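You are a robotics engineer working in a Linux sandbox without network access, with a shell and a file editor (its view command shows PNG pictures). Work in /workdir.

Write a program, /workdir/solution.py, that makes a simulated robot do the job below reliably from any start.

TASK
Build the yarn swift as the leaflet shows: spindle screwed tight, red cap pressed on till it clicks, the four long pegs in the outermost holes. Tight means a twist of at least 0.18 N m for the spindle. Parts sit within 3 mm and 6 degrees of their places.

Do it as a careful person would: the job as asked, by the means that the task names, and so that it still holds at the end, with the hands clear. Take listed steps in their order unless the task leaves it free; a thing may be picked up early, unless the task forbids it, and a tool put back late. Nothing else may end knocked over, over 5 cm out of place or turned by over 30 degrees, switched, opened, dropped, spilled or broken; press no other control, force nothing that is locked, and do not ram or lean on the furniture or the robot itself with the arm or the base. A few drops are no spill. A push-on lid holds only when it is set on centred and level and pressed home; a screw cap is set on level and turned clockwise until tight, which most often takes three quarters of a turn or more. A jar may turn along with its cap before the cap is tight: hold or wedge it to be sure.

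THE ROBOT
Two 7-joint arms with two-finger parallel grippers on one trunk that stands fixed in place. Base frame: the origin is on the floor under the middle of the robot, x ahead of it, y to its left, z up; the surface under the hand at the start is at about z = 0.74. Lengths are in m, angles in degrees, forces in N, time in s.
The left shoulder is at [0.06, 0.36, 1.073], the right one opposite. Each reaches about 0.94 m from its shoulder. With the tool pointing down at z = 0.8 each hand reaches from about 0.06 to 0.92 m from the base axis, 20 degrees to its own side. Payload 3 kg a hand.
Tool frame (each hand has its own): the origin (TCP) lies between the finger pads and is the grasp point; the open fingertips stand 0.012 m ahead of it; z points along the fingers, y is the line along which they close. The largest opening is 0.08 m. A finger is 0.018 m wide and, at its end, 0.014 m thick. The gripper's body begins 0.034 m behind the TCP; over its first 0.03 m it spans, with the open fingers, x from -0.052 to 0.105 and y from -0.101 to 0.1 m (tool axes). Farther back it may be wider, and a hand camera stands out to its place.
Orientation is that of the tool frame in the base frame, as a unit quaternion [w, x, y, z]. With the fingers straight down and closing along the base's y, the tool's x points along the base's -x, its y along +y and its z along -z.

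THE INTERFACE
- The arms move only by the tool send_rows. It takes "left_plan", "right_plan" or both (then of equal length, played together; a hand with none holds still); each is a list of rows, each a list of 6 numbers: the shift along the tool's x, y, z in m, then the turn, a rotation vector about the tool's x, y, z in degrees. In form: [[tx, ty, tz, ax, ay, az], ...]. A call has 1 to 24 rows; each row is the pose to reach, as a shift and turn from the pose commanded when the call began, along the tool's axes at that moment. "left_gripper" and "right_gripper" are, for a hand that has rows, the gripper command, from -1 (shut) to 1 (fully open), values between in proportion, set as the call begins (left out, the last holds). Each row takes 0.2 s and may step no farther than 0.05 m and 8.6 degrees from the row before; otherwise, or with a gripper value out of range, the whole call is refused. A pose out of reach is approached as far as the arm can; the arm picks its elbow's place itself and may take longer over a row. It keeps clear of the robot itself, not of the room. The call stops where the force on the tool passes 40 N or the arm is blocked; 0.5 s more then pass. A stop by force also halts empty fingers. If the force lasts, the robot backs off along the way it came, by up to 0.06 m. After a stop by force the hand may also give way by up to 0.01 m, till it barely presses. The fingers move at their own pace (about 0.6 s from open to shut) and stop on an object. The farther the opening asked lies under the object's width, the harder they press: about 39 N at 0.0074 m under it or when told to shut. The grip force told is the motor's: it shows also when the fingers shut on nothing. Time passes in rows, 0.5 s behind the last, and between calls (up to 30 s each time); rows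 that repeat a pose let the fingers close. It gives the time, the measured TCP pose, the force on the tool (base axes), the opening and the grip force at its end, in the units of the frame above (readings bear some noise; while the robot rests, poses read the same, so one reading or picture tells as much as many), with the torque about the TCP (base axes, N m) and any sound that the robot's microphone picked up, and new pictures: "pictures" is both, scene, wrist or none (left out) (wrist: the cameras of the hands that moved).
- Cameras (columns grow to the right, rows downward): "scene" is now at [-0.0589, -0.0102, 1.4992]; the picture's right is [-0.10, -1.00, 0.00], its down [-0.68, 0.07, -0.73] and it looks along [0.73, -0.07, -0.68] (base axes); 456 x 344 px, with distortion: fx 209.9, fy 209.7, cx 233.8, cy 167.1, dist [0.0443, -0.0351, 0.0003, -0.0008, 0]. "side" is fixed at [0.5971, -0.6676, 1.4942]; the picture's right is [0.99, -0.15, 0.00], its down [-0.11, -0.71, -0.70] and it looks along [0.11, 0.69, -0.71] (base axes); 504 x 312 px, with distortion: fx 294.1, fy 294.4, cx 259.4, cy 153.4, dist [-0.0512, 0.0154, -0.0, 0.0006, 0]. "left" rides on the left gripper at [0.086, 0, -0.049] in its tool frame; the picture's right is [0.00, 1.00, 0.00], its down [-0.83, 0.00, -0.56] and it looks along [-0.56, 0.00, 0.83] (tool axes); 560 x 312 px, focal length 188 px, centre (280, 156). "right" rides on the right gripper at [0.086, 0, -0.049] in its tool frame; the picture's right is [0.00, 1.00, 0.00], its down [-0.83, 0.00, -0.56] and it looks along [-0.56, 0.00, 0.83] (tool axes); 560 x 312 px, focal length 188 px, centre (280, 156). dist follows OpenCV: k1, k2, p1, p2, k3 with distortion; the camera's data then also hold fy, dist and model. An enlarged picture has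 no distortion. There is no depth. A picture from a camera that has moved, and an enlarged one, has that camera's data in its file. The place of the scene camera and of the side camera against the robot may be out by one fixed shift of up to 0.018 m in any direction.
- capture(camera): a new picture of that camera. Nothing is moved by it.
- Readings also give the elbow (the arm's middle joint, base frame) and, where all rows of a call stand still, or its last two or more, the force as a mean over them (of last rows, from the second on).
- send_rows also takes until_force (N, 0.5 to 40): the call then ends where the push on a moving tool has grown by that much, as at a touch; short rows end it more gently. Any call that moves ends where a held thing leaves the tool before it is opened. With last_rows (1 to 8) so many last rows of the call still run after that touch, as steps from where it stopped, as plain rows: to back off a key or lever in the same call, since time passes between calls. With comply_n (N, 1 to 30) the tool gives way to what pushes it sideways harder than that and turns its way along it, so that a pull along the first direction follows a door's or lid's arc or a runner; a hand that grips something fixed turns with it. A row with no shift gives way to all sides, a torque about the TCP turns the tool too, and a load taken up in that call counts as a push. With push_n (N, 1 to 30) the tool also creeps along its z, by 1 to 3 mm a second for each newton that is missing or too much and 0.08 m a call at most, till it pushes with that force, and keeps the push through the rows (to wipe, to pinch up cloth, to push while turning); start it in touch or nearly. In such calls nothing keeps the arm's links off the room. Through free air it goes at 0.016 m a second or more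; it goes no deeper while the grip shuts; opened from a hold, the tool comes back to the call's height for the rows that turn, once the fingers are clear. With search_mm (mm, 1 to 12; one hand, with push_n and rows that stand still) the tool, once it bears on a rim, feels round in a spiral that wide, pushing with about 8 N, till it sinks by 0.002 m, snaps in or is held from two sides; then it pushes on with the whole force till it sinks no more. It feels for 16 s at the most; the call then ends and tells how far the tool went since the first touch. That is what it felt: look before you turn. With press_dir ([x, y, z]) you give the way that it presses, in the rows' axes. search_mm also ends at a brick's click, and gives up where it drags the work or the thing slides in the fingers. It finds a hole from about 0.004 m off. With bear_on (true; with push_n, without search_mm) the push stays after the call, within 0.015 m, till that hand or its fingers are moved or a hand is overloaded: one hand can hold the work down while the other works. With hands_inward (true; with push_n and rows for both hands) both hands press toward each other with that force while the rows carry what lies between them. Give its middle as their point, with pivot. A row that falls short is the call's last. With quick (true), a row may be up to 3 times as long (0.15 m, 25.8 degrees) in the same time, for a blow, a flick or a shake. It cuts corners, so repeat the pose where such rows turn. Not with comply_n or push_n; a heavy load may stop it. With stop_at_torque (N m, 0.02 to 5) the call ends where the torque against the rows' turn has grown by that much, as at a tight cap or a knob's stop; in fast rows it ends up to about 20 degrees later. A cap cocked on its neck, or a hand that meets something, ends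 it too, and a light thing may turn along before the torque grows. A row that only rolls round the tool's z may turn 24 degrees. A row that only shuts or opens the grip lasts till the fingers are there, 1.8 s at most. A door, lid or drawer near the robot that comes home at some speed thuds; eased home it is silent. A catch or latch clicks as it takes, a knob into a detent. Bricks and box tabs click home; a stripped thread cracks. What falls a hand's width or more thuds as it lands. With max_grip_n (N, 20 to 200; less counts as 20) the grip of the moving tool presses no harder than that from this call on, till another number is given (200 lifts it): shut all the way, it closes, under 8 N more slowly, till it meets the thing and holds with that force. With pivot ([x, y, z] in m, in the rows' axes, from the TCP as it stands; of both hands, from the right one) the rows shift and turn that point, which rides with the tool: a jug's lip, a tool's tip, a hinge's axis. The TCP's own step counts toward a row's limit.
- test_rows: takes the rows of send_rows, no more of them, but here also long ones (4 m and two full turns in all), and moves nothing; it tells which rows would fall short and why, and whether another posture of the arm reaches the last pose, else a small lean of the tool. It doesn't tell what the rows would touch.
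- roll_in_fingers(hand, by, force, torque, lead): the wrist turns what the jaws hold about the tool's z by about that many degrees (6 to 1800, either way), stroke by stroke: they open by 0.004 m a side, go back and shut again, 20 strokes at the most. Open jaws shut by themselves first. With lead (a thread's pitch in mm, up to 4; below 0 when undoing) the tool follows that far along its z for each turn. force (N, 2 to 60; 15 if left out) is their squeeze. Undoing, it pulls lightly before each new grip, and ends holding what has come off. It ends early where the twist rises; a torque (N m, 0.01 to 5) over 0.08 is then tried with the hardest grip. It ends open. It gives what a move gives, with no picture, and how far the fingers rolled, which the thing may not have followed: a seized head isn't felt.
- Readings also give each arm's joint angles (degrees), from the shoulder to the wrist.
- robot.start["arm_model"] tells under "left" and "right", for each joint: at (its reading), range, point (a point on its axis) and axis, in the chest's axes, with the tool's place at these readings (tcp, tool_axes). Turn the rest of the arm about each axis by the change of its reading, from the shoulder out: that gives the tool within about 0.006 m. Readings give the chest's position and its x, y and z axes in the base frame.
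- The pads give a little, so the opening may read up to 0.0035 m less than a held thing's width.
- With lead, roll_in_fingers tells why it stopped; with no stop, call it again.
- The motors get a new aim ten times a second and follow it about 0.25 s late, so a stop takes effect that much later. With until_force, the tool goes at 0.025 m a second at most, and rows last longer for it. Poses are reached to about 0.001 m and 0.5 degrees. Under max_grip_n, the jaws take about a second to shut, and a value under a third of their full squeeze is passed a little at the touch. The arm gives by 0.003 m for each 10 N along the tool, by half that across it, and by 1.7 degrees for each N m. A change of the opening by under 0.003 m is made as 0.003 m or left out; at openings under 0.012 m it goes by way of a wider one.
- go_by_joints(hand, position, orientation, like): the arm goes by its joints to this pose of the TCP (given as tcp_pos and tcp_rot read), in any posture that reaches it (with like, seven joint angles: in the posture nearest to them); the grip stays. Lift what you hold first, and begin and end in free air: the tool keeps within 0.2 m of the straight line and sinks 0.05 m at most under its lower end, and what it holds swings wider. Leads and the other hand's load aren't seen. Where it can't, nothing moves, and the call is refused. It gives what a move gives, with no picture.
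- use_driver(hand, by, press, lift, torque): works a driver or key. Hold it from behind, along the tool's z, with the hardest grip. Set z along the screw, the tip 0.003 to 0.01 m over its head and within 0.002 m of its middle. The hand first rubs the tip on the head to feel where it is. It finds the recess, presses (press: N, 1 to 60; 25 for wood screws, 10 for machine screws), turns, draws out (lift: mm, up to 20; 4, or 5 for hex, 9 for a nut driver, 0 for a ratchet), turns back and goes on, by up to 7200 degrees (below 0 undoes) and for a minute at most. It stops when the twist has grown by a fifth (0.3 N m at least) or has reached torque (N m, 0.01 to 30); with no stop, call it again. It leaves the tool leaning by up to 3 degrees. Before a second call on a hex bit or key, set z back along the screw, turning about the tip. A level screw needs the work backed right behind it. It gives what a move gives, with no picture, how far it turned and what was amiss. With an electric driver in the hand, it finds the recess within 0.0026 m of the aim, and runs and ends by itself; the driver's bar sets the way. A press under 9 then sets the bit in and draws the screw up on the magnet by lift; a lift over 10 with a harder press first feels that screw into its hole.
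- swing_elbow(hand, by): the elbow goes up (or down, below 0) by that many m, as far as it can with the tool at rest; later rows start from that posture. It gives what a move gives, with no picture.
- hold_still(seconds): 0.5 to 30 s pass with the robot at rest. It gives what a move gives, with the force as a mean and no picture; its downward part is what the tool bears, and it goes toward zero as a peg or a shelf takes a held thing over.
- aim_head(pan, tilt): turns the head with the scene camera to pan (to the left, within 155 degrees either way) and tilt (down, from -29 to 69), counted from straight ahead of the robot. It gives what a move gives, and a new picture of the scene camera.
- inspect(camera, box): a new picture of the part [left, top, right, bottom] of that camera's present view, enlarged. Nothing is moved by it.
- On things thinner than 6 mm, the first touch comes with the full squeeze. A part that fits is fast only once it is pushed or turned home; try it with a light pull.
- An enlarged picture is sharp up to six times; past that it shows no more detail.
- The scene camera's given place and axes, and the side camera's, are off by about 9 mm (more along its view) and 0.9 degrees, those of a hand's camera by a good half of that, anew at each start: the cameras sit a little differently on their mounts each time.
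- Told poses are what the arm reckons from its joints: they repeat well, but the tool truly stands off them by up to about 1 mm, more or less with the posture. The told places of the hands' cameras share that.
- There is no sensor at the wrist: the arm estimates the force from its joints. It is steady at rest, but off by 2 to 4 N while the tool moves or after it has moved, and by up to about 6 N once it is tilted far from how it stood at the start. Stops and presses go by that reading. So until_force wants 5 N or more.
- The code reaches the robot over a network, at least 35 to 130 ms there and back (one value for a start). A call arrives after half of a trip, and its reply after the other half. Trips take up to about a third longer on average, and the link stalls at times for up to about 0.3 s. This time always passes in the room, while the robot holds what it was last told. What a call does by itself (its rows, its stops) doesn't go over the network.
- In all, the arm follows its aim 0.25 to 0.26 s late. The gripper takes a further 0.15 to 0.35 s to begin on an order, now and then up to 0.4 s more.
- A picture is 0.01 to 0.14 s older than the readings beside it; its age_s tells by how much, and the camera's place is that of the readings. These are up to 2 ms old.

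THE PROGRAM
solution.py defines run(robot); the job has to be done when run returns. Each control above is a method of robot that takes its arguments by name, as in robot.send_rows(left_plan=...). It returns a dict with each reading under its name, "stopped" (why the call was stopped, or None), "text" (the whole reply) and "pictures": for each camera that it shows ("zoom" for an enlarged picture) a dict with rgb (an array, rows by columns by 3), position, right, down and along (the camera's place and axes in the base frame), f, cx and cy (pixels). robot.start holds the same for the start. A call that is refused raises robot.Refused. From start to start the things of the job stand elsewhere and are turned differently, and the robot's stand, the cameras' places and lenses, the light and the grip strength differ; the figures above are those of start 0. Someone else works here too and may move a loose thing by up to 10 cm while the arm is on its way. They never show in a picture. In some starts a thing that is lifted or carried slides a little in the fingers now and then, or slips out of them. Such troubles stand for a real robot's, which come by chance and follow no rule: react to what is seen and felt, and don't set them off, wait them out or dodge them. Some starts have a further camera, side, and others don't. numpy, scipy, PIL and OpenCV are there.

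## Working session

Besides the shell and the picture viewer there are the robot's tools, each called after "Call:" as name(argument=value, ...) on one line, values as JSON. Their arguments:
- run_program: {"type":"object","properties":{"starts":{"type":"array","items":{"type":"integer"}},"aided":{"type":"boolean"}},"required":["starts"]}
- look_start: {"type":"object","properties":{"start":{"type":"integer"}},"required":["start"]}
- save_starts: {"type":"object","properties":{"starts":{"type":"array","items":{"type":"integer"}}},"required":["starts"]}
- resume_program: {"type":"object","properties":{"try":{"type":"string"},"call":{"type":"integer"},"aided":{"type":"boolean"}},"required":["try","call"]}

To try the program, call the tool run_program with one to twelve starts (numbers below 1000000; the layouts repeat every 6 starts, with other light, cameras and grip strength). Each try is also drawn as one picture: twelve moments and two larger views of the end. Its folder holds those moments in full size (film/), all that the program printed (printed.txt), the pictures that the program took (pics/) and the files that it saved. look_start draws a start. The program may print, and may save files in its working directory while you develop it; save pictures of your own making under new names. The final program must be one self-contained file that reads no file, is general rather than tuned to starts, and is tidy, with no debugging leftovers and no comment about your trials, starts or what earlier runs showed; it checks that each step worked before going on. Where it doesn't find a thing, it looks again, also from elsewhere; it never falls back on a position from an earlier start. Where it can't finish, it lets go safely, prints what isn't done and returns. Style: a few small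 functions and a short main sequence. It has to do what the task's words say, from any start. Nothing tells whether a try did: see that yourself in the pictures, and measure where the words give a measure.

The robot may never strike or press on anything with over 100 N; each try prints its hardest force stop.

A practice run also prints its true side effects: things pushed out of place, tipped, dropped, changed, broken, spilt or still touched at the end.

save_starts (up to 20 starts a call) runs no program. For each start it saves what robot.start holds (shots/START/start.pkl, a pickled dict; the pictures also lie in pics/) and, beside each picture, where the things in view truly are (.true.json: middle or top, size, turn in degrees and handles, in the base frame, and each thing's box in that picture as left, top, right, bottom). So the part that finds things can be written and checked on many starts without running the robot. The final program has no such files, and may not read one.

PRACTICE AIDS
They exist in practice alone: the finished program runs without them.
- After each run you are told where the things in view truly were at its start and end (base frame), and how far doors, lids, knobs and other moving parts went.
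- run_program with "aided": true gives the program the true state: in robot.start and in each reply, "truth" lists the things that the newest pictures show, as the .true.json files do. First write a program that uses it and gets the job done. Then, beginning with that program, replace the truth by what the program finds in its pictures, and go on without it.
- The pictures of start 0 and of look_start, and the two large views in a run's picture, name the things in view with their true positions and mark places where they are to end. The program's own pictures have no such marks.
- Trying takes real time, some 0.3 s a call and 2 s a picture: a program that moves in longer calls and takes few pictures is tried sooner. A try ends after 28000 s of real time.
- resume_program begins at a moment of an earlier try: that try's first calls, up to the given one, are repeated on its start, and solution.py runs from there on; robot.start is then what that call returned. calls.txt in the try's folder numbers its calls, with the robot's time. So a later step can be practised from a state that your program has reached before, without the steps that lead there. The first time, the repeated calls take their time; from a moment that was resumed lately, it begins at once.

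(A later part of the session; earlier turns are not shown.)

```bash
cd /workdir && cat dev/a_head.py dev/c_kit.py dev/d_hand.py
```

```text
"""Builds the yarn swift.

Every part is found and measured by laying its outline on the edges in the hand cameras' pictures.
Each step ends with a check; after a mishap the table is looked over and the step is begun anew.
"""
from contextlib import suppress

import cv2
import numpy as np
from scipy.linalg import eigh
from scipy.ndimage import maximum_filter
from scipy.optimize import least_squares
from scipy.spatial.transform import Rotation

MM = 0.001
TABLE = 0.74
X, Y, Z = np.eye(3)
CAMERA = np.array([0.086, 0, -0.049])
CAMERA_AXES = np.array([[0, -0.8273, -0.5618], [1, 0, 0], [0, -0.5618, 0.8273]])


class Trouble(Exception):
    """A step did not work."""


class Lost(Trouble):
    """A thing is not where it was last seen."""

    def __init__(self, thing, how):
        super().__init__(f"the {thing.name} {how}")
        thing.whole.astray = True


# ---------------------------------------------------------------- geometry

def vec(*a):
    return np.array(a, float)


def norm(v):
    return float(np.linalg.norm(v))


def turn(rotvec):
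    return Rotation.from_rotvec(rotvec, degrees=True).as_matrix()


def rotvec(R):
    return Rotation.from_matrix(R).as_rotvec(degrees=True)


def wrap(angle, period=360):
    return (angle + period / 2) % period - period / 2


def heading(v):
    return float(np.degrees(np.arctan2(v[1], v[0])))


def towards(yaw):
    return turn(Z * yaw)[:, 0]


def tool(side, tilt=0):
    """Fingers down and the camera towards the heading `side`; tilt raises the camera."""
    return turn(Z * (side + 180)) @ turn(Y * (180 + tilt))


class Pose:
    def __init__(self, p, R=np.eye(3)):
        self.p, self.R = np.array(p, float), R

    def __mul__(self, other):
        return Pose(self.p + self.R @ other.p, self.R @ other.R)

    def __call__(self, points):
        return np.asarray(points, float) @ self.R.T + self.p

    def inverse(self):
        return Pose(-self.R.T @ self.p, self.R.T)

    def moved(self, shift, spin=(0, 0, 0)):
        return Pose(self.p + shift, turn(spin) @ self.R)

    def swung(self, spin, pivot):
        return Pose(pivot + turn(spin) @ (self.p - pivot), turn(spin) @ self.R)

    @property
    def yaw(self):
        return heading(self.R[:, 0])

    @property
    def lean(self):
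        return float(np.degrees(np.arccos(np.clip(self.R[2, 2], -1, 1))))


def flat(x, y, z, yaw=0):
    return Pose((x, y, z), turn(Z * yaw))


# ---------------------------------------------------------------- the kit

class Thing:
    """A part or a tray. Its origin is the middle of its underside; sizes are given in mm."""

    def __init__(self, name, size, colours, outline, tray=None, slot=None, blocks=None):
        self.name, self.colours, self.outline, self.tray = name, colours, outline, tray
        self.size = vec(*size) * MM
        self.is_round, self.is_slim = size[0] == size[1], size[2] > 4 * size[0]
        self.is_ring = self.is_round and size[2] < size[0] / 2
        self.slot = None if slot is None else Pose(vec(*slot) * MM)
        self.blocks = np.array(blocks or [(size[0] / 2, size[1] / 2, 0, size[2])]) * MM
        self.hull = np.vstack([self.surface(*block) for block in self.blocks])
        self.play = 2 if self.is_slim and not blocks else 0.2
        self.whole = self
        self.pose = self.seat = None
        self.built = self.astray = False

    def surface(self, l, w, z0, z1):
        if self.is_round:
            rim = circle(l / MM, 0)[::3, :2] * MM
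        else:
            rim = np.array([(x, y) for x in np.linspace(-l, l, int(l / 0.005)) for y in (-w, w)])
        return np.array([(x, y, z) for x, y in rim for z in np.linspace(z0, z1, 2 + int((z1 - z0) / 0.025))])

    @property
    def middle(self):
        return self.pose(Z * self.size[2] / 2)

    def gaps(self, points):
        """For each block, how far the points lie beside it and over it."""
        x, y, z = self.pose.inverse()(points).T
        return [(np.hypot(x, y) - l if self.is_round else np.maximum(abs(x) - l, abs(y) - w), z - top)
                for l, w, _, top in self.blocks]

    def distance(self, points):
        """How far the points keep from the thing and from the space under it."""
        return min(np.maximum(beside, over + MM).min() for beside, over in self.gaps(points))

    def laid(self, point, yaw, lean=0):
        """Its pose when it rests on the table with its middle over the point."""
        R = turn(Z * yaw) @ turn(Y * lean)
        return Pose(point - vec(*R[:2, 2] * self.size[2] / 2, (self.hull @ R[2]).min()), R)

    def levelled(self, pose, point=None, spin=0):
        """The pose set level on the table: where it is, or at another point and turned."""
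        point = vec(*pose(Z * self.size[2] / 2)[:2], TABLE) if point is None else point
        return self.laid(point, heading(pose.R[:, 1]) - 90 + spin, 90 * round(pose.lean / 90))

    def rests(self, place):
        """The ways in which it may lie at a place on the table."""
        if not self.is_round:
            return [place]
        if self.is_slim:
            return [place] + [self.laid(place.p, place.yaw + yaw, 90) for yaw in (0, 180)]
        if self.is_ring:
            leaning = [self.laid(place.p, yaw, lean) for lean in (30, 55) for yaw in range(0, 360, 30)]
            return [place] + [self.laid(place.p, yaw, 90) for yaw in range(0, 180, 15)] + leaning
        return [place, self.laid(place.p, 0, 180)] + [self.laid(place.p, yaw, 90) for yaw in range(0, 360, 20)]

    def screens(self, margin):
        return [(self.pose, vec(-l, -w, z0) - margin, vec(l, w, z1) + margin) for l, w, z0, z1 in self.blocks]


CAP = turned((12, 0), (12, 9.5), (12.9, 15), (11, 21), (5.5, 24))
LONG_PEG = turned((3, 0), (4.5, 1.5), (4.5, 14), (7, 14), (6.95, 100.2), (4, 104.4))
SHORT_PEG = turned((2, 0), (3, 1), (3, 14), (6.5, 14), (6.5, 50.6), (3.7, 54.2))
PEG_HOLES = [(s * r, 4.75) for s in (1, -1) for r in (130, 170, 210)]
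ANY = ("white", "pale", "dark", "brass", "red")


class Kit:
    def __init__(self):
        pale = ("pale",)
        self.board = Thing("parts board", (190, 130, 24), ANY, bar(190, 130, 24))
        self.holder = Thing("peg holder", (230, 50, 20), pale, bar(230, 50, 20))
        self.foot = Thing("swift foot", (240, 40, 20), pale, bar(240, 40, 20, [(0, 4.2), (0, 7)], 1))
        self.cross = Thing("cross foot", (240, 40, 20), pale, bar(240, 40, 20, [(0, 4.5)], -1))
        self.dark = Thing("dark arm", (460, 30, 16), ("dark",), bar(460, 30, 16, PEG_HOLES + [(0, 4.2)], 1))
        self.pale = Thing("pale arm", (460, 30, 16), pale,
                          bar(460, 30, 16, PEG_HOLES + [(0, 4.2), (75, 3.4), (-75, 3.4)], -1))
        self.spindle = Thing("spindle", (8, 8, 80), ("white",), spindle_outline, self.board,
                             (-40, -35, 6), [(4, 4, 0, 80), (15, 15, 18, 34)])
        self.spacer = Thing("spacer ring", (36, 36, 10), ("dark",), ring(18, 10), self.board, (-55, 35, 32))
        self.bearing = Thing("bearing washer", (42, 42, 5), ("white",), ring(21, 5), self.board, (10, 35, 32))
        self.washer = Thing("top washer", (28, 28, 5), ("brass",), ring(14, 5), self.board, (65, 35, 32))
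        self.cap = Thing("red cap", (26, 26, 24), ("red",), CAP, self.board, (40, -35, 24))
        self.pegs = [Thing(f"skein peg {i + 1}", (14, 14, 104), pale, LONG_PEG, self.holder, (x, 0, 6.3))
                     for i, x in enumerate((-45, 0, 45, 90))]
        self.blue = Thing("yarn end peg", (13, 13, 54), ("blue",), SHORT_PEG, self.holder, (-90, 0, 6.3))
        self.rotor = [self.dark, self.pale, *self.pegs, self.blue]
        self.things = [self.board, self.holder, self.foot, self.cross, self.dark, self.pale, self.spindle,
                       self.spacer, self.bearing, self.washer, self.cap, *self.pegs, self.blue]


# ---------------------------------------------------------------- hands

REACH = 0.708
WRIST = vec(0, 0, -0.207)


def shell(x0, x1, w, z0, z1):
    """Points on the face and the sides of a box."""
    xs, ys = np.linspace(x0, x1, 5), np.linspace(-w, w, 2 + w // 5)
    return [(x, y, z) for z in np.linspace(z0, z1, 3) for x in xs for y in ys
            if z == z0 or x in (x0, x1) or abs(y) == w]


BODY = np.array(shell(-24, 24, 103, -33, -110) + shell(-55, -24, 21, -43, -88) + shell(73, 117, 21, -46, -92))


def gripper_hull(opening):
    """Points on the fingers and on the gripper's body, in the tool's frame."""
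    w = opening / 2 / MM
    tips = [(x, w + y, z) for x, z in ((-9, -5), (9, -5), (-9, 9), (9, 9), (-6, 12), (6, 12), (0, 12))
            for y in (0, 7, 14.5)]
    shanks = [(x, w + y, z) for x in (-10, 10) for y, z in ((16, -7), (23, -18), (32, -30))]
    half = np.array(tips + shanks)
    return np.vstack([half, half * (1, -1, 1), BODY]) * MM


def sidestep(tries):
    """A spiral of small shifts, to find a hole that was just missed."""
    return towards(137 * tries) * 0.3 * np.sqrt(tries) * MM


class Hand:
    def __init__(self, robot, name, reading, sounds):
        self.robot, self.name, self.reading, self.sounds = robot, name, reading, sounds
        self.sign = 1 if name == "left" else -1
        self.shoulder = vec(0.06, 0.36 * self.sign, 1.073)
        self.mount, self.calibrated = Pose(CAMERA, CAMERA_AXES), False
        self.load = self.grasp = self.origin = None

    def call(self, control, **arguments):
        reply = getattr(self.robot, control)(**arguments)
        self.reading.update(reply)
        self.sounds += [line for line in reply["text"].splitlines() if line.startswith("heard")]
        if self.load:
            self.load.pose = self.pose * self.grasp
            if "left the tool" in (reply.get("stopped") or ""):
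                part, self.load = self.load, None
                raise Lost(part, "slipped out of the fingers")
        return reply

    @property
    def pose(self):
        w, x, y, z = self.reading[self.name + "_tcp_rot"]
        return Pose(self.reading[self.name + "_tcp_pos"], Rotation.from_quat([x, y, z, w]).as_matrix())

    @property
    def force(self):
        return vec(*self.reading[self.name + "_wrist_force"])

    @property
    def opening(self):
        return self.reading[self.name + "_opening"]

    @property
    def view_depth(self):
        """How far behind the TCP (mm) the camera still sees the tool's axis."""
        ray = self.mount.R @ vec(0, 148, 188)
        return (ray[2] * self.mount.p[0] / ray[0] - self.mount.p[2]) / MM

    def mid_side(self, pose):
        """The camera's heading with the wrist in the middle of its range."""
        return heading(pose(WRIST) - self.shoulder) + 135 * self.sign

    def side(self, pose):
        """The camera's heading, counted so that the wrist turns through its own range."""
        middle = self.mid_side(pose)
        return middle + wrap(heading(pose.R[:, 1]) + 90 - middle)

    def stretch(self, pose):
        """How far the wrist lies from the shoulder."""
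        arm = (pose(WRIST) - self.shoulder) @ pose.R
        return np.hypot(arm[2], norm(arm[:2]) - 0.088)

    def reaches(self, pose):
        folded = norm(np.cross(pose.p - self.shoulder, pose.R[:, 2])) < 0.34
        return self.stretch(pose) < REACH and not folded and abs(self.side(pose) - self.mid_side(pose)) < 156

    def path(self, start, goal, step=0.04, spin=7):
        """Poses on the straight way; it bends towards the shoulder where it would leave the arm's reach."""
        a, b = self.side(start), self.side(goal)
        first = turn(-Z * a) @ start.R
        rest = rotvec(turn(-Z * b) @ goal.R @ first.T)
        n = int(np.hypot(norm(goal.p - start.p) / step, (abs(b - a) + norm(rest)) / spin)) + 1
        poses = [Pose(start.p + f * (goal.p - start.p), turn(Z * (a + f * (b - a))) @ turn(f * rest) @ first)
                 for f in np.arange(1, n + 1) / n]
        limit = max(REACH, self.stretch(start), self.stretch(goal))
        return [p.moved(towards(heading(self.shoulder - p.p)) * max(0, self.stretch(p) - limit)) for p in poses]

    def follow(self, poses, width=None, **options):
        if width is not None:
            options[self.name + "_gripper"] = float(np.clip(width / 0.04 - 1, -1, 1))
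        for chunk in np.array_split(poses, (len(poses) - 1) // 24 + 1):
            steps = [self.pose.inverse() * pose for pose in chunk]
            options[self.name + "_plan"] = [np.r_[s.p, rotvec(s.R)].tolist() for s in steps]
            reply = self.call("send_rows", **options)
            short = self.pose.inverse() * chunk[-1]
            if "out of reach" in reply["text"] and (norm(short.p) > 2 * MM or norm(rotvec(short.R)) > 1.5):
                reply["stopped"] = reply["stopped"] or "out of reach"
            if reply["stopped"]:
                break
        return reply

    def move(self, *goals, step=0.04, spin=7, **options):
        poses = [self.pose]
        for goal in goals:
            poses += self.path(poses[-1], goal, step, spin) + [goal]
        reply = self.follow(poses[1:], **options)
        if "left the tool" in (reply["stopped"] or ""):
            return self.move(goals[-1], step=step, spin=spin, **options)
        return reply

    def approach(self, goal, within=3 * MM, step=0.005):
        """Goes gently down to a goal that should be free; gives whether it got there."""
        free = self.force[2]
        for _ in range(4):
            self.move(goal, step=step, spin=step * 750, until_force=10)
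            meets, short = self.force[2] - free > 7, norm(self.pose.p - goal.p)
            if meets or short < within:
                break
        return short < (1.5 if meets else 3) * MM

    def rise(self, height, **options):
        return self.move(self.pose.moved(Z * height), **options)

    def jaws(self, width):
        return self.follow([self.pose] * 5, width)

    def relax(self):
        """Gives way until the tool no longer pushes."""
        for _ in range(5):
            if norm(self.force) < 3.5:
                break
            self.move(self.pose.moved(self.force * vec(0.2, 0.2, 0.35) * MM))

    def feel_load(self):
        if not -4 * MM < self.opening - self.load.size[1] < 2 * MM:
            part, self.load = self.load, None
            self.jaws(self.opening + 0.012)
            raise Lost(part, "is not in the fingers")

    def carry(self, *goals, **options):
        """Moves so that the load comes to the goals."""
        return self.move(*(goal * self.grasp.inverse() for goal in goals), **options)

    def ease(self, seat, edges, stop=0):
        """Feels the load down to `stop` over its seat, in small steps past the edges at these heights;
        where it bears, it tries again a little to the side. Gives whether it got there."""
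        self.carry(seat.moved(Z * (edges[0] + 2.5 * MM)), step=2 * MM, until_force=8)
        free, tries = self.force[2], 0
        log = []  # DEBUG
        for _ in range(80):
            height, bears = self.load.pose.p[2] - seat.p[2], self.force[2] - free > 4.5 + 0.3 * tries
            log.append("%.1f:%.0f%s" % (height / MM, self.force[2] - free, "*" * int(bears)))  # DEBUG
            tries += bears
            if height < stop + (3 if bears else 0.8) * MM or tries > 12:
                break
            step = 1.5 if bears else -0.8 if any(abs(height - edge) < 3 * MM for edge in edges) else -2
            shift = Z * max(stop, height + step * MM) + sidestep(tries)
            self.carry(seat.moved(shift, Z * 0.3 * np.sqrt(tries) * (-1) ** tries))
        print("   eased", tries, *log)  # DEBUG
        return height < stop + 3 * MM

    def straighten(self):
        """Brings the elbow back over the shoulder where it has wandered; the hand has to be in free air."""
        joints = vec(*self.reading[self.name + "_joint angles"])
        if abs(joints[2]) > 25:
            with suppress(self.robot.Refused):
                self.call("go_by_joints", hand=self.name, position=self.reading[self.name + "_tcp_pos"],
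                          orientation=self.reading[self.name + "_tcp_rot"], like=list(joints * (0, 0, 0, 1, 0, 1, 1)))

    def press(self, force, spin=0, rows=3, **options):
        """Pushes straight down, and turns clockwise about the vertical meanwhile."""
        poses = [self.pose.moved(0, -Z * spin * (k + 1) / rows) for k in range(rows)]
        return self.follow(poses, push_n=force, press_dir=(-self.pose.R[2]).tolist(), **options)

    def slide(self, goal, force):
        """Moves slowly while it keeps pushing down."""
        return self.move(goal, step=2.5 * MM, spin=3, push_n=force, press_dir=(-self.pose.R[2]).tolist())

    def screens(self):
        """The fingers and the gripper's body, as boxes."""
        w = self.opening / 2
        boxes = [((-0.01, w - 0.5 * MM, -0.008), (0.01, w + 0.016, 0.0125)),
                 ((-0.012, w + 0.006, -0.02), (0.012, w + 0.026, -0.005)),
                 ((-0.016, w + 0.006, -0.06), (0.016, w + 0.05, -0.018)),
                 ((-0.024, 0, -0.11), (0.024, 0.103, -0.032))]
        return [(self.pose * Pose((0, 0, 0), np.diag([1, s, 1])), vec(*low), vec(*high))
                for low, high in boxes for s in (1, -1)]

    def picture(self, points=None, margin=0.01):
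        """A new picture, enlarged so that it holds the points with a margin."""
        box = np.array([0, 0, 560, 312])
        if points is not None:
            d = (self.pose * self.mount).inverse()(np.reshape(points, (-1, 3)))
            d[:, 2] = np.maximum(d[:, 2], 0.03)
            u, pad = d[:, :2] / d[:, 2:] * 188 + (280, 156), margin * 188 / d[:, 2:]
            low, high = np.maximum((u - pad).min(0), 0), np.minimum((u + pad).max(0), (560, 312))
            half = np.clip(((high - low) / (560, 312)).max(), 0.2, 1) * vec(280, 156)
            middle = np.clip((low + high) / 2, half, (560, 312) - half)
            box = np.r_[middle - half, middle + half].round().astype(int)
        if box[2] - box[0] > 500:
            data = self.call("capture", camera=self.name)["pictures"][self.name]
        else:
            data = self.call("inspect", camera=self.name, box=box.tolist())["pictures"]["zoom"]
        return Picture(data, self.pose, self.mount, self.screens())

    def calibrate(self):
        """Finds how the camera sits on the gripper from where it sees the open fingers."""
        outline = fingers(self.opening)
        tcp, ray = self.pose, self.pose.R @ CAMERA / norm(CAMERA)
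        for margin, half in ((0.025, 18), (0.006, 2)):
            picture = self.picture(tcp(outline(None)[:, :3] * MM), margin)
            picture.screens = []
            axes = (tcp.R[:, 1], np.cross(tcp.R[:, 1], ray))
            guesses = [scan(picture, outline, tcp.moved(ray * d * MM), half, 0, axes)[0] for d in grid(half - 2, 2)]
            seen, quality = best_fit(picture, outline, guesses, (30, 30, 30, 1, 1, 1), tcp)
            print("   calibrate %.2f" % quality)  # DEBUG
            if quality < 0.55:
                raise Trouble(f"the {self.name} camera does not see its fingers")
            self.mount = seen.inverse() * picture.camera
        self.calibrated = True
```

```bash
cd /workdir && cat dev/e_bench.py
```

```text
# ---------------------------------------------------------------- the bench

HOVER = 0.075
HIGH = 0.97


def both_ways(pose):
    return [pose, pose * flat(0, 0, 0, 180)]


def nearer_way(pose, like):
    return min(both_ways(pose), key=lambda way: abs(wrap(way.yaw - like.yaw)))


def any_way(pose):
    return [flat(*pose.p, yaw) for yaw in range(0, 360, 10)]


def dropped(part, pose, under):
    """The pose moved down or up until the part just bears on the table or on one of the things."""
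    points = pose(part.hull)
    room = [over[beside < 0].min(initial=1) for thing in under for beside, over in thing.gaps(points)]
    return pose.moved(-Z * min(room + [points[:, 2].min() - TABLE]))


def bar_grips(offsets, tilts):
    """Grips across a bar, as the tool's pose in the bar's frame; the bar's middle lies on the camera's side."""
    return [Pose(-towards(side) * offset * MM + Z * 0.016, tool(side, tilt))
            for offset in offsets for tilt in tilts for side in (0, 180)]


def round_grips(part, height, tilts, depths=(0,)):
    """Grips on an upright round part, those with the camera on its far side first."""
    away = heading(part.pose.p - vec(0.06, np.sign(part.pose.p[1]) * 0.36, 0)) - part.pose.yaw
    axes = [tool(away + side, tilt) for tilt in tilts for side in sorted(range(-90, 91, 10), key=abs)]
    return [Pose((Z * height - R[:, 2] * depth) * MM, R) for depth in depths for R in axes]


def fallen_grips(part, shares, tilts, sides=(180,)):
    """Grips at these shares of the length of a round part that fell over; at side 180 the camera faces its foot."""
    axes = [turn(-Y * 90 * round(part.pose.lean / 90)) @ tool(side, tilt) for tilt in tilts for side in sides]
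    return [Pose(Z * share * part.size[2] - R[:, 2] * depth * MM, R)
            for R in axes for share in shares for depth in (2, 5, 7.5, 10.5)]


def loose_grips(part):
    """Any grip by which a part can be moved about on the table."""
    if not part.is_round:
        grips = bar_grips((35, 60, -35, 80, -60, 95, -80, 108, -100), (0, 10, 20, 30, -10, 40))
        return [grip for grip in grips if part.distance((part.pose * grip)(BODY * MM)) > 3 * MM]
    if part.pose.lean > 45:
        return fallen_grips(part, (0.6, 0.75, 0.9), (0, 20, 40), (180, 0))
    return round_grips(part, part.size[2] / 2 / MM, (0,), (0, 11))


class Bench(Kit):
    """Both hands, and where everything was last seen."""

    def __init__(self, robot):
        super().__init__()
        reading, self.sounds = dict(robot.start), []
        self.hands = [Hand(robot, name, reading, self.sounds) for name in ("right", "left")]
        self.edge = None
        self.helper = None
        self.surveys = 0

    # ------------------------------------------------------------ moving

    def clearance(self, points, skip=()):
        """How far the points keep from everything; parts in trays count as larger, since a touch upsets them."""
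        others = [t for t in self.things if t.pose and t not in skip]
        return min([t.distance(points) - 5 * MM * bool(t.tray) for t in others], default=1)

    def admits(self, hand, tcp, part, margin=2 * MM, shut=False):
        """Whether the hand can hold the part at this pose without touching anything else."""
        if not hand.reaches(tcp.moved((tcp.p - hand.shoulder) * margin)):
            return False
        points = tcp(gripper_hull(0 if shut else part.size[1] + 0.012))
        return points[:, 2].min() > TABLE + MM and self.clearance(points, [part]) > margin

    def travel(self, hand, goal, width=None):
        """Goes to the goal at the lowest height at which the way is clear, even if a round load slides down."""
        points = gripper_hull(max(hand.opening, width or 0))
        if hand.load:
            sag = Z * 0.02 * (hand.load.is_round and hand.load.pose.lean < 30)
            points = np.vstack([points, hand.grasp(hand.load.hull), hand.grasp(hand.load.hull - sag)])
        elif hand.pose.p[2] > HIGH:
            hand.straighten()
        start, lowest = hand.pose, min(max(hand.pose.p[2], goal.p[2]), 0.92)
        for z in np.arange(lowest, lowest + 0.25, 0.012):
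            up, over = (pose.moved(Z * max(0, z - pose.p[2])) for pose in (start, goal))
            swept = np.vstack([pose(points) for pose in hand.path(up, over, 0.02, 5)])
            if self.clearance(swept, [hand.load]) > 0.009 and swept[:, 2].min() > TABLE + 2 * MM:
                break
        stopped = hand.move(up, over, step=0.025 if hand.load else 0.04, width=width)["stopped"]
        if stopped or z > goal.p[2] and not hand.approach(goal):
            raise Trouble(f"the {hand.name} hand was stopped on its way")

    def retire(self, hand):
        rest = Pose((0.52, 0.5 * hand.sign, 0.98), tool(45 * hand.sign, 0))
        if norm(hand.pose.p - rest.p) > 0.01 and hand is not self.helper:
            self.travel(hand, rest)

    def nearest(self, point):
        return min(self.hands, key=lambda hand: norm(hand.shoulder - point))

    def other(self, hand):
        return next(other for other in self.hands if other is not hand)

    def make_way(self, hand):
        self.retire(self.other(hand))

    def points_near(self, point):
        """Points on the table, the nearest first."""
        points = [vec(self.edge + x, y, TABLE) for x in np.arange(0.05, 0.3, 0.04) for y in grid(0.56, 0.04)]
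        return sorted(points, key=lambda p: norm(p - point))

    # ------------------------------------------------------------ looking

    def overlook(self, hand):
        """Takes the hand high over the table, to another place each time."""
        x, y = ((0.57, 0.22), (0.6, 0.36), (0.53, 0.28))[self.surveys % 3]
        if not self.surveys:
            hand.rise(max(0.0, 1.0 - hand.pose.p[2]))
        self.travel(hand, Pose((x, y * hand.sign, 1.04), tool(0, 38)), None if hand.load else 0.08)

    def survey(self):
        """Looks over the whole table and notes where the trays and the loose bars lie."""
        for hand in sorted(self.hands, key=lambda hand: hand.sign * hand.pose.p[1]):
            self.overlook(hand)
        self.surveys += 1
        for hand in self.hands:
            if not hand.calibrated:
                hand.calibrate()
        pictures = [hand.picture() for hand in self.hands]
        floor = top_view(pictures, TABLE, ("table", "white"))[:, 80:-80].mean(1) < 0.3
        self.edge = self.edge or CELLS[np.flatnonzero(floor[:70]).max(initial=0), 0, 0]
        found = [t for t in self.things if t.built]
        for kind in ([self.board], [self.dark], [self.pale], [self.holder, self.foot, self.cross]):
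            sought = [t for t in kind if not t.built and not self.holding(t)]
            places = [flat(*t.pose.p[:2], TABLE, t.pose.yaw) for t in sought if t.pose]
            places += self.spots(pictures, kind[0], 0.015, found, len(kind) + 1)
            if self.board in kind:
                places += [place * flat(0, 0, 0, 90) for place in places]
            for pose, quality, thing in self.identify(sought, places):
                if quality > 0.6 and thing not in found and all(norm(pose.p - t.pose.p) > 0.025 for t in found):
                    thing.pose, thing.astray = nearer_way(thing.levelled(pose), thing.pose or pose), False
                    found.append(thing)
        for tray, mark in ((self.holder, self.blue), (self.board, self.cap)):
            if tray.pose and not mark.pose:
                tray.pose = max(both_ways(tray.pose),
                                key=lambda way: likeness(pictures, (way * mark.slot)(mark.hull), mark.colours[0]))
        for thing in self.things:
            if thing.tray and thing.tray.pose and not (thing.astray or self.holding(thing)):
                thing.pose = thing.tray.pose * thing.slot
        missing = [t.name for t in self.things if not t.pose]
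        if missing:
            raise Trouble("not found: " + ", ".join(missing))

    def spots(self, pictures, thing, height, taken=(), count=1, lying=False):
        """Where patches of the thing's colour and shape show, apart from the things that are taken."""
        view = top_view(pictures, TABLE + height, thing.colours) * (CELLS[..., 0] > self.edge)
        width = 2 * thing.blocks[:, 1].max()
        for other in taken:
            cells = np.abs((CELLS - other.pose.p[:2]) @ other.pose.R[:2, :2])
            view[np.all(cells < other.size[:2] / 2 + 8 * MM, axis=2)] = 0
        shape = (thing.size[2], 0.014, False) if lying else (max(thing.size[0], width), width, thing.is_round)
        found = patches(view.astype(np.float32), *shape, count)
        return [flat(x, y, TABLE, yaw) for score, x, y, yaw in found if score > 0.3]

    def identify(self, things, places):
        """How well each thing fits about at each place on the table, as (pose, quality, thing), the best first."""
        fits = []
        for place in places:
            sure = [pose for pose, quality, _ in fits if quality > 0.88]
            if len(sure) < len(things) and all(norm(place.p - pose.p) > 0.02 for pose in sure):
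                hand = min(self.hands, key=lambda hand: norm(hand.pose.p - place.p))
                picture = hand.picture(place(things[0].hull), 0.03)
                for thing in things:
                    guesses = scan(picture, thing.outline, place, 40, 6, count=3)
                    fits.append((*best_fit(picture, thing.outline, guesses, (20, 20, 3, 0.5, 0.5, 9)), thing))
                pose, quality, thing = max(fits[-len(things):], key=lambda f: f[1])  # DEBUG
                log_fit(picture, thing.outline, pose, quality, thing.name, ["%.2f" % f[1] for f in fits[-len(things):]], prior=place)  # DEBUG
        return sorted(fits, key=lambda found: -found[1])

    def settle(self, part, pose):
        """Where the part would come to rest on whatever lies under this pose."""
        middle = Z * part.size[2] / 2
        under = [t for t in self.things if t is not part and t.distance(pose(part.hull)) < 0.03]
        if part.is_slim if pose.lean < 45 else part.is_ring:
            return dropped(part, pose, under)
        along = heading(pose.R[:, 2] if pose.lean > 45 else pose.R[:, 0])
        rolls, pitches = [0] if pose.lean > 45 else grid(18, 6), grid(24, 1)
        spins = [roll * towards(along) + pitch * towards(along + 90) for roll in rolls for pitch in pitches]
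        return min((dropped(part, pose.swung(s, pose(middle)), under) for s in spins), key=lambda p: p(middle)[2])

    def steadied(self, part, pose, within):
        """A loose part's measured pose, set down on what lies under it if it nearly rests there."""
        level = self.settle(part, part.levelled(pose))
        leaning = dropped(part, pose, [thing for thing in self.things if thing is not part])
        for rest, limit in () if part.built else ((level, within), (leaning, 6 * MM)):
            if np.abs(rest(part.hull) - pose(part.hull)).max() < limit:
                return rest
        return pose

    def whereabouts(self, thing, picture):
        """The poses that a thing gone astray may have, in groups that one close look covers."""
        if thing.built:
            height = thing.pose.p[2] - TABLE
            spots = self.spots([picture], thing, height + thing.size[2], (), 3)
            return [[thing.pose]] + [[spot.moved(Z * height)] for spot in spots]
        taken = [t for t in self.things if (t.is_round or t.colours == thing.colours)
                 and t is not thing and not t.built and not t.astray]
        spots = [flat(*thing.middle[:2], TABLE, thing.pose.yaw)]
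        for lying in {False, thing.is_slim}:
            spots += self.spots([picture], thing, 0.02, taken, 4, lying)
        spots.sort(key=lambda spot: norm(spot.p - thing.middle))
        groups = [[pose] for pose in (thing.tray and thing.tray.pose * thing.slot, thing.seat) if pose]
        groups += [thing.rests(spot) for spot in spots]
        if thing in self.pegs:  # on the holder, which has its colour, a peg shows as no patch
            tops = [self.holder.pose((x, 0, self.holder.size[2])) for x in grid(0.08, 0.04)]
            groups += [[thing.laid(top, yaw, 90) for yaw in range(0, 360, 15)] for top in tops]
        return groups

    def examine(self, hand, thing, poses):
        """The best fit near these poses, or on top of what lies there, and its quality."""
        def add(poses, lean):
            for pose in poses:
                guesses = scan(picture, thing.outline, pose, 22, 8, count=2)
                pose, quality = best_fit(picture, thing.outline, guesses, (9, 9, min(lean, 2), lean, lean, 3))
                fits.append((pose, quality * credible(pose)))
            fits.sort(key=lambda found: -found[1])

        def credible(pose):
            """No ring seen edge on, which fits any straight edge, no twin, and no fallen part inside another."""
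            eye, middle = pose.inverse()(picture.camera.p), pose(Z * thing.size[2] / 2)
            twins = [t for t in self.things if t.outline is thing.outline and t is not thing and not t.astray]
            if thing.is_ring and abs(eye[2]) < 0.13 * norm(eye) or any(norm(t.middle - middle) < 0.02 for t in twins):
                return False
            return pose.lean < 20 or all(t.distance(pose(thing.hull)) > -5 * MM for t in solids)

        solids = [t for t in self.things if t is not thing and not t.is_round and t.pose.p[2] < TABLE + 5 * MM]
        picture, fits = self.view(hand, thing, 30, np.vstack([pose(thing.hull) for pose in poses])), []
        add(poses, 0.3 if thing.built else 2)
        if not thing.built:
            pairs = [(pose, self.settle(thing, pose)) for pose in (thing.levelled(fits[0][0]), *poses[:3])]
            pairs += [(pose, dropped(thing, pose, solids)) for pose in poses[3:]]
            add([rest for pose, rest in pairs if norm(rest.p - pose.p) > 2 * MM], 2)
        if len(poses) > 3:
            ways = [pose for pose, _ in fits[:3]]
            ways += [pose * Pose(Z * thing.size[2], turn(X * 180)) for pose in ways if thing.is_slim]
            add(ways + [dropped(thing, pose, solids) for pose in ways], 12)
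        log_fit(picture, thing.outline, *fits[0], thing.name, "find", prior=poses[0])  # DEBUG
        return fits[0]

    def search(self, hand, thing):
        """Fits for a thing gone astray, as seen from above and then from two more places."""
        last = thing.middle
        for x, y in ((-0.1, 0), (-0.04, 0.12), (-0.14, -0.08)):
            above = (np.clip(last[0] + x, 0.5, 0.72), np.clip(last[1] + y * hand.sign, -0.55, 0.55), 1.0)
            self.travel(hand, Pose(above, tool(0, 38)), None if hand.load else 0.08)
            for poses in self.whereabouts(thing, hand.picture()):
                yield self.examine(hand, thing, poses)

    def find(self, thing):
        """Looks for a thing that fell or was knocked, until a fit is convincing."""
        hand, slot = self.nearest(thing.middle), thing.tray and thing.tray.pose * thing.slot
        self.make_way(hand)
        pose, quality = None, 0.52
        for found in self.search(hand, thing):
            pose, quality = found if found[1] > quality else (pose, quality)
            if quality > 0.66:
                break
        if not pose:
            thing.pose = slot or thing.pose
        elif slot and norm(pose.p - slot.p) < 0.011 and pose.lean < 9:
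            self.place(thing, flat(*pose.p[:2], slot.p[2]))
        else:
            thing.tray = None
            self.place(thing, self.steadied(thing, pose if thing.is_round else nearer_way(pose, thing.pose), 6 * MM))

    def view(self, hand, thing, margin, points=None):
        """A picture of the thing, with all that may hide it."""
        if points is None:
            points = thing.pose(thing.hull[np.abs(thing.hull[:, 0]) < 0.125])
        picture = hand.picture(points, (margin + 4) * MM)
        for other in self.things:
            if other.pose and other not in (thing, thing.whole):
                picture.screens += other.screens(MM if other is hand.load else -2 * MM)
        return picture

    def sight(self, hand, thing, half, swing=0, spread=None, points=None, outline=None):
        """Measures a thing that stands within half (mm) and swing (degrees) of where it was last seen."""
        outline, upright = outline or thing.outline, thing.pose.lean < 3
        play = thing.play if upright else 0.2
        askew = abs(wrap(thing.pose.lean, 90)) > 3
        spread = spread or ((9, 9, 2, 3, 3, 3) if askew else (9, 9, 0.5, play, play, 3))
        swing = 0 if thing.is_round and upright else swing or half / 3
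        picture = self.view(hand, thing, half, points)
        guesses = scan(picture, outline, thing.pose, half, swing, pivot=thing.pose.p if thing.built else None)
        pose, quality = best_fit(picture, outline, guesses, spread)
        log_fit(picture, outline, pose, quality, thing.name, prior=thing.pose)  # DEBUG
        if quality < (0.38 if norm(pose.p - thing.pose.p) < 3 * MM else 0.52):
            raise Lost(thing, "is not seen where it should be")
        self.place(thing, self.steadied(thing, pose, 2 * MM) if thing.is_round and not thing.tray else pose)

    def place(self, thing, pose):
        """Notes a thing's pose; if it is part of the swift, the other parts go with it."""
        hub, was, whole = self.foot.pose.p, thing.pose, thing.whole
        shift, spin = (pose.p - was.p) * (1, 1, 0), wrap(pose.yaw - was.yaw) * (not thing.is_round)
        if norm((was.p - hub)[:2]) > 0.05:
            shift, spin = 0, wrap(heading(pose.p - hub) - heading(was.p - hub))
        group = self.rotor if whole in self.rotor else [self.foot, self.cross]
        for other in self.things if whole.built else ():
            angle = Z * spin * (other in group)
            other.seat = other.seat and other.seat.swung(angle, hub).moved(shift)
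            other.pose = other.pose.swung(angle, hub).moved(shift) if other.built else other.pose
        thing.pose, whole.astray = pose, False

    def seated(self, part):
        """Whether the part was last seen in its seat; if so it counts as built from now on."""
        seen, seat = part.pose, part.seat
        if seat and not self.holding(part) and not part.built:
            if norm(seen.p - seat.p) < 9 * MM and seen.p[2] - seat.p[2] < 3 * MM and seen.lean < 5:
                part.pose, part.tray, part.built = seat, None, True
                self.place(part, flat(*seen.p[:2], seat.p[2], seen.yaw))
        return part.built

    # ------------------------------------------------------------ handling

    def holding(self, part):
        return next((hand for hand in self.hands if hand.load is part), None)

    def choose(self, part, pose, grips, goals, margin=2 * MM, shut=False):
        """The first grip, and its hand, that serves with the part at the pose and at one of its goals, if any."""
        hands = sorted(set(self.hands) - {self.helper}, key=lambda hand: norm(hand.shoulder - pose.p))
        for grip in grips:
            for hand in hands:
                ends = (self.admits(hand, goal * grip, part, shut=shut) for goal in goals)
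                if self.admits(hand, pose * grip, part, margin, shut) and (not goals or any(ends)):
                    return hand, grip
        return None, None

    def close_on(self, hand, part, grip):
        goal = part.pose * grip
        if not (hand.approach(goal.moved(Z * 0.03)) and hand.approach(goal, 0.7 * MM)):
            hand.rise(0.03, step=0.01)
            raise Lost(part, "cannot be reached: the hand meets something")
        hand.jaws(0)

    def pick(self, part, grips, goals):
        """Finds the part and closes a hand on it."""
        if self.holding(part):
            return self.holding(part)
        for half in (14, 4):
            hand, grip = self.choose(part, part.pose, grips, goals)
            if not hand:
                raise Lost(part, "lies where no hand can grip it")
            hover = (part.pose * grip).moved(Z * HOVER)
            if half < 14 and norm(hover.p - hand.pose.p) < 0.02 and norm(rotvec(hover.R @ hand.pose.R.T)) < 12:
                break
            self.make_way(hand)
            self.travel(hand, hover, part.size[1] + 0.012)
            self.sight(hand, part, half)
        self.close_on(hand, part, grip)
        hand.load, hand.grasp, hand.origin = part, hand.pose.inverse() * part.pose, part.pose
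        hand.grasp.p[1] -= hand.grasp(grip.p)[1]
        hand.feel_load()
        return hand

    def check_load(self, hand):
        """Measures anew how the load sits in the fingers; it may have slid or swung between them."""
        def measure(picture, pose, half, swing):
            guesses = scan(picture, part.outline, pose, half, swing, hand.pose.R.T[[0, 2]], hand.pose.p, 1 + half // 5)
            return best_fit(picture, part.outline, guesses, [3] * 6)

        hand.feel_load()
        part = hand.load
        picture = self.view(hand, part, 2)
        pose, quality = measure(picture, part.pose, 2, 0)
        log_fit(picture, part.outline, pose, quality, "held " + part.name, prior=part.pose)  # DEBUG
        if quality < 0.8:
            picture = self.view(hand, part, 30)
            for half, swing in ((10, 10), (24, 2), (40, 24)):
                other = measure(picture, part.pose, half, swing)
                if other[1] > quality + 0.1:
                    pose, quality = other
                    log_fit(picture, part.outline, pose, quality, "held " + part.name, "wide", prior=part.pose)  # DEBUG
        if quality < 0.4:
            raise Trouble(f"the {part.name} is not seen in the fingers")
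        hand.grasp, part.pose = hand.pose.inverse() * pose, pose

    def release(self, hand):
        part, hand.load = hand.load, None
        hand.relax()
        hand.jaws(part.size[1] + 0.012)
        hand.rise(HOVER, step=0.02)

    def set_down(self, hand):
        """Lowers the load, if there is one, until it meets something, and lets go."""
        if hand.load:
            hand.move(hand.pose.moved(Z * (TABLE - hand.pose.p[2])), step=0.005, until_force=8)
            self.release(hand)

    def put_back(self, hand):
        """Returns the load, if there is one, to where it was taken."""
        if hand.load:
            hand.load.astray = True
            self.make_way(hand)
            self.travel(hand, hand.origin.moved(Z * 0.04) * hand.grasp.inverse())
            with suppress(Trouble):
                self.check_load(hand)
        if hand.load:
            hand.ease(hand.origin, (0.018, 0.012))
            self.release(hand)
```

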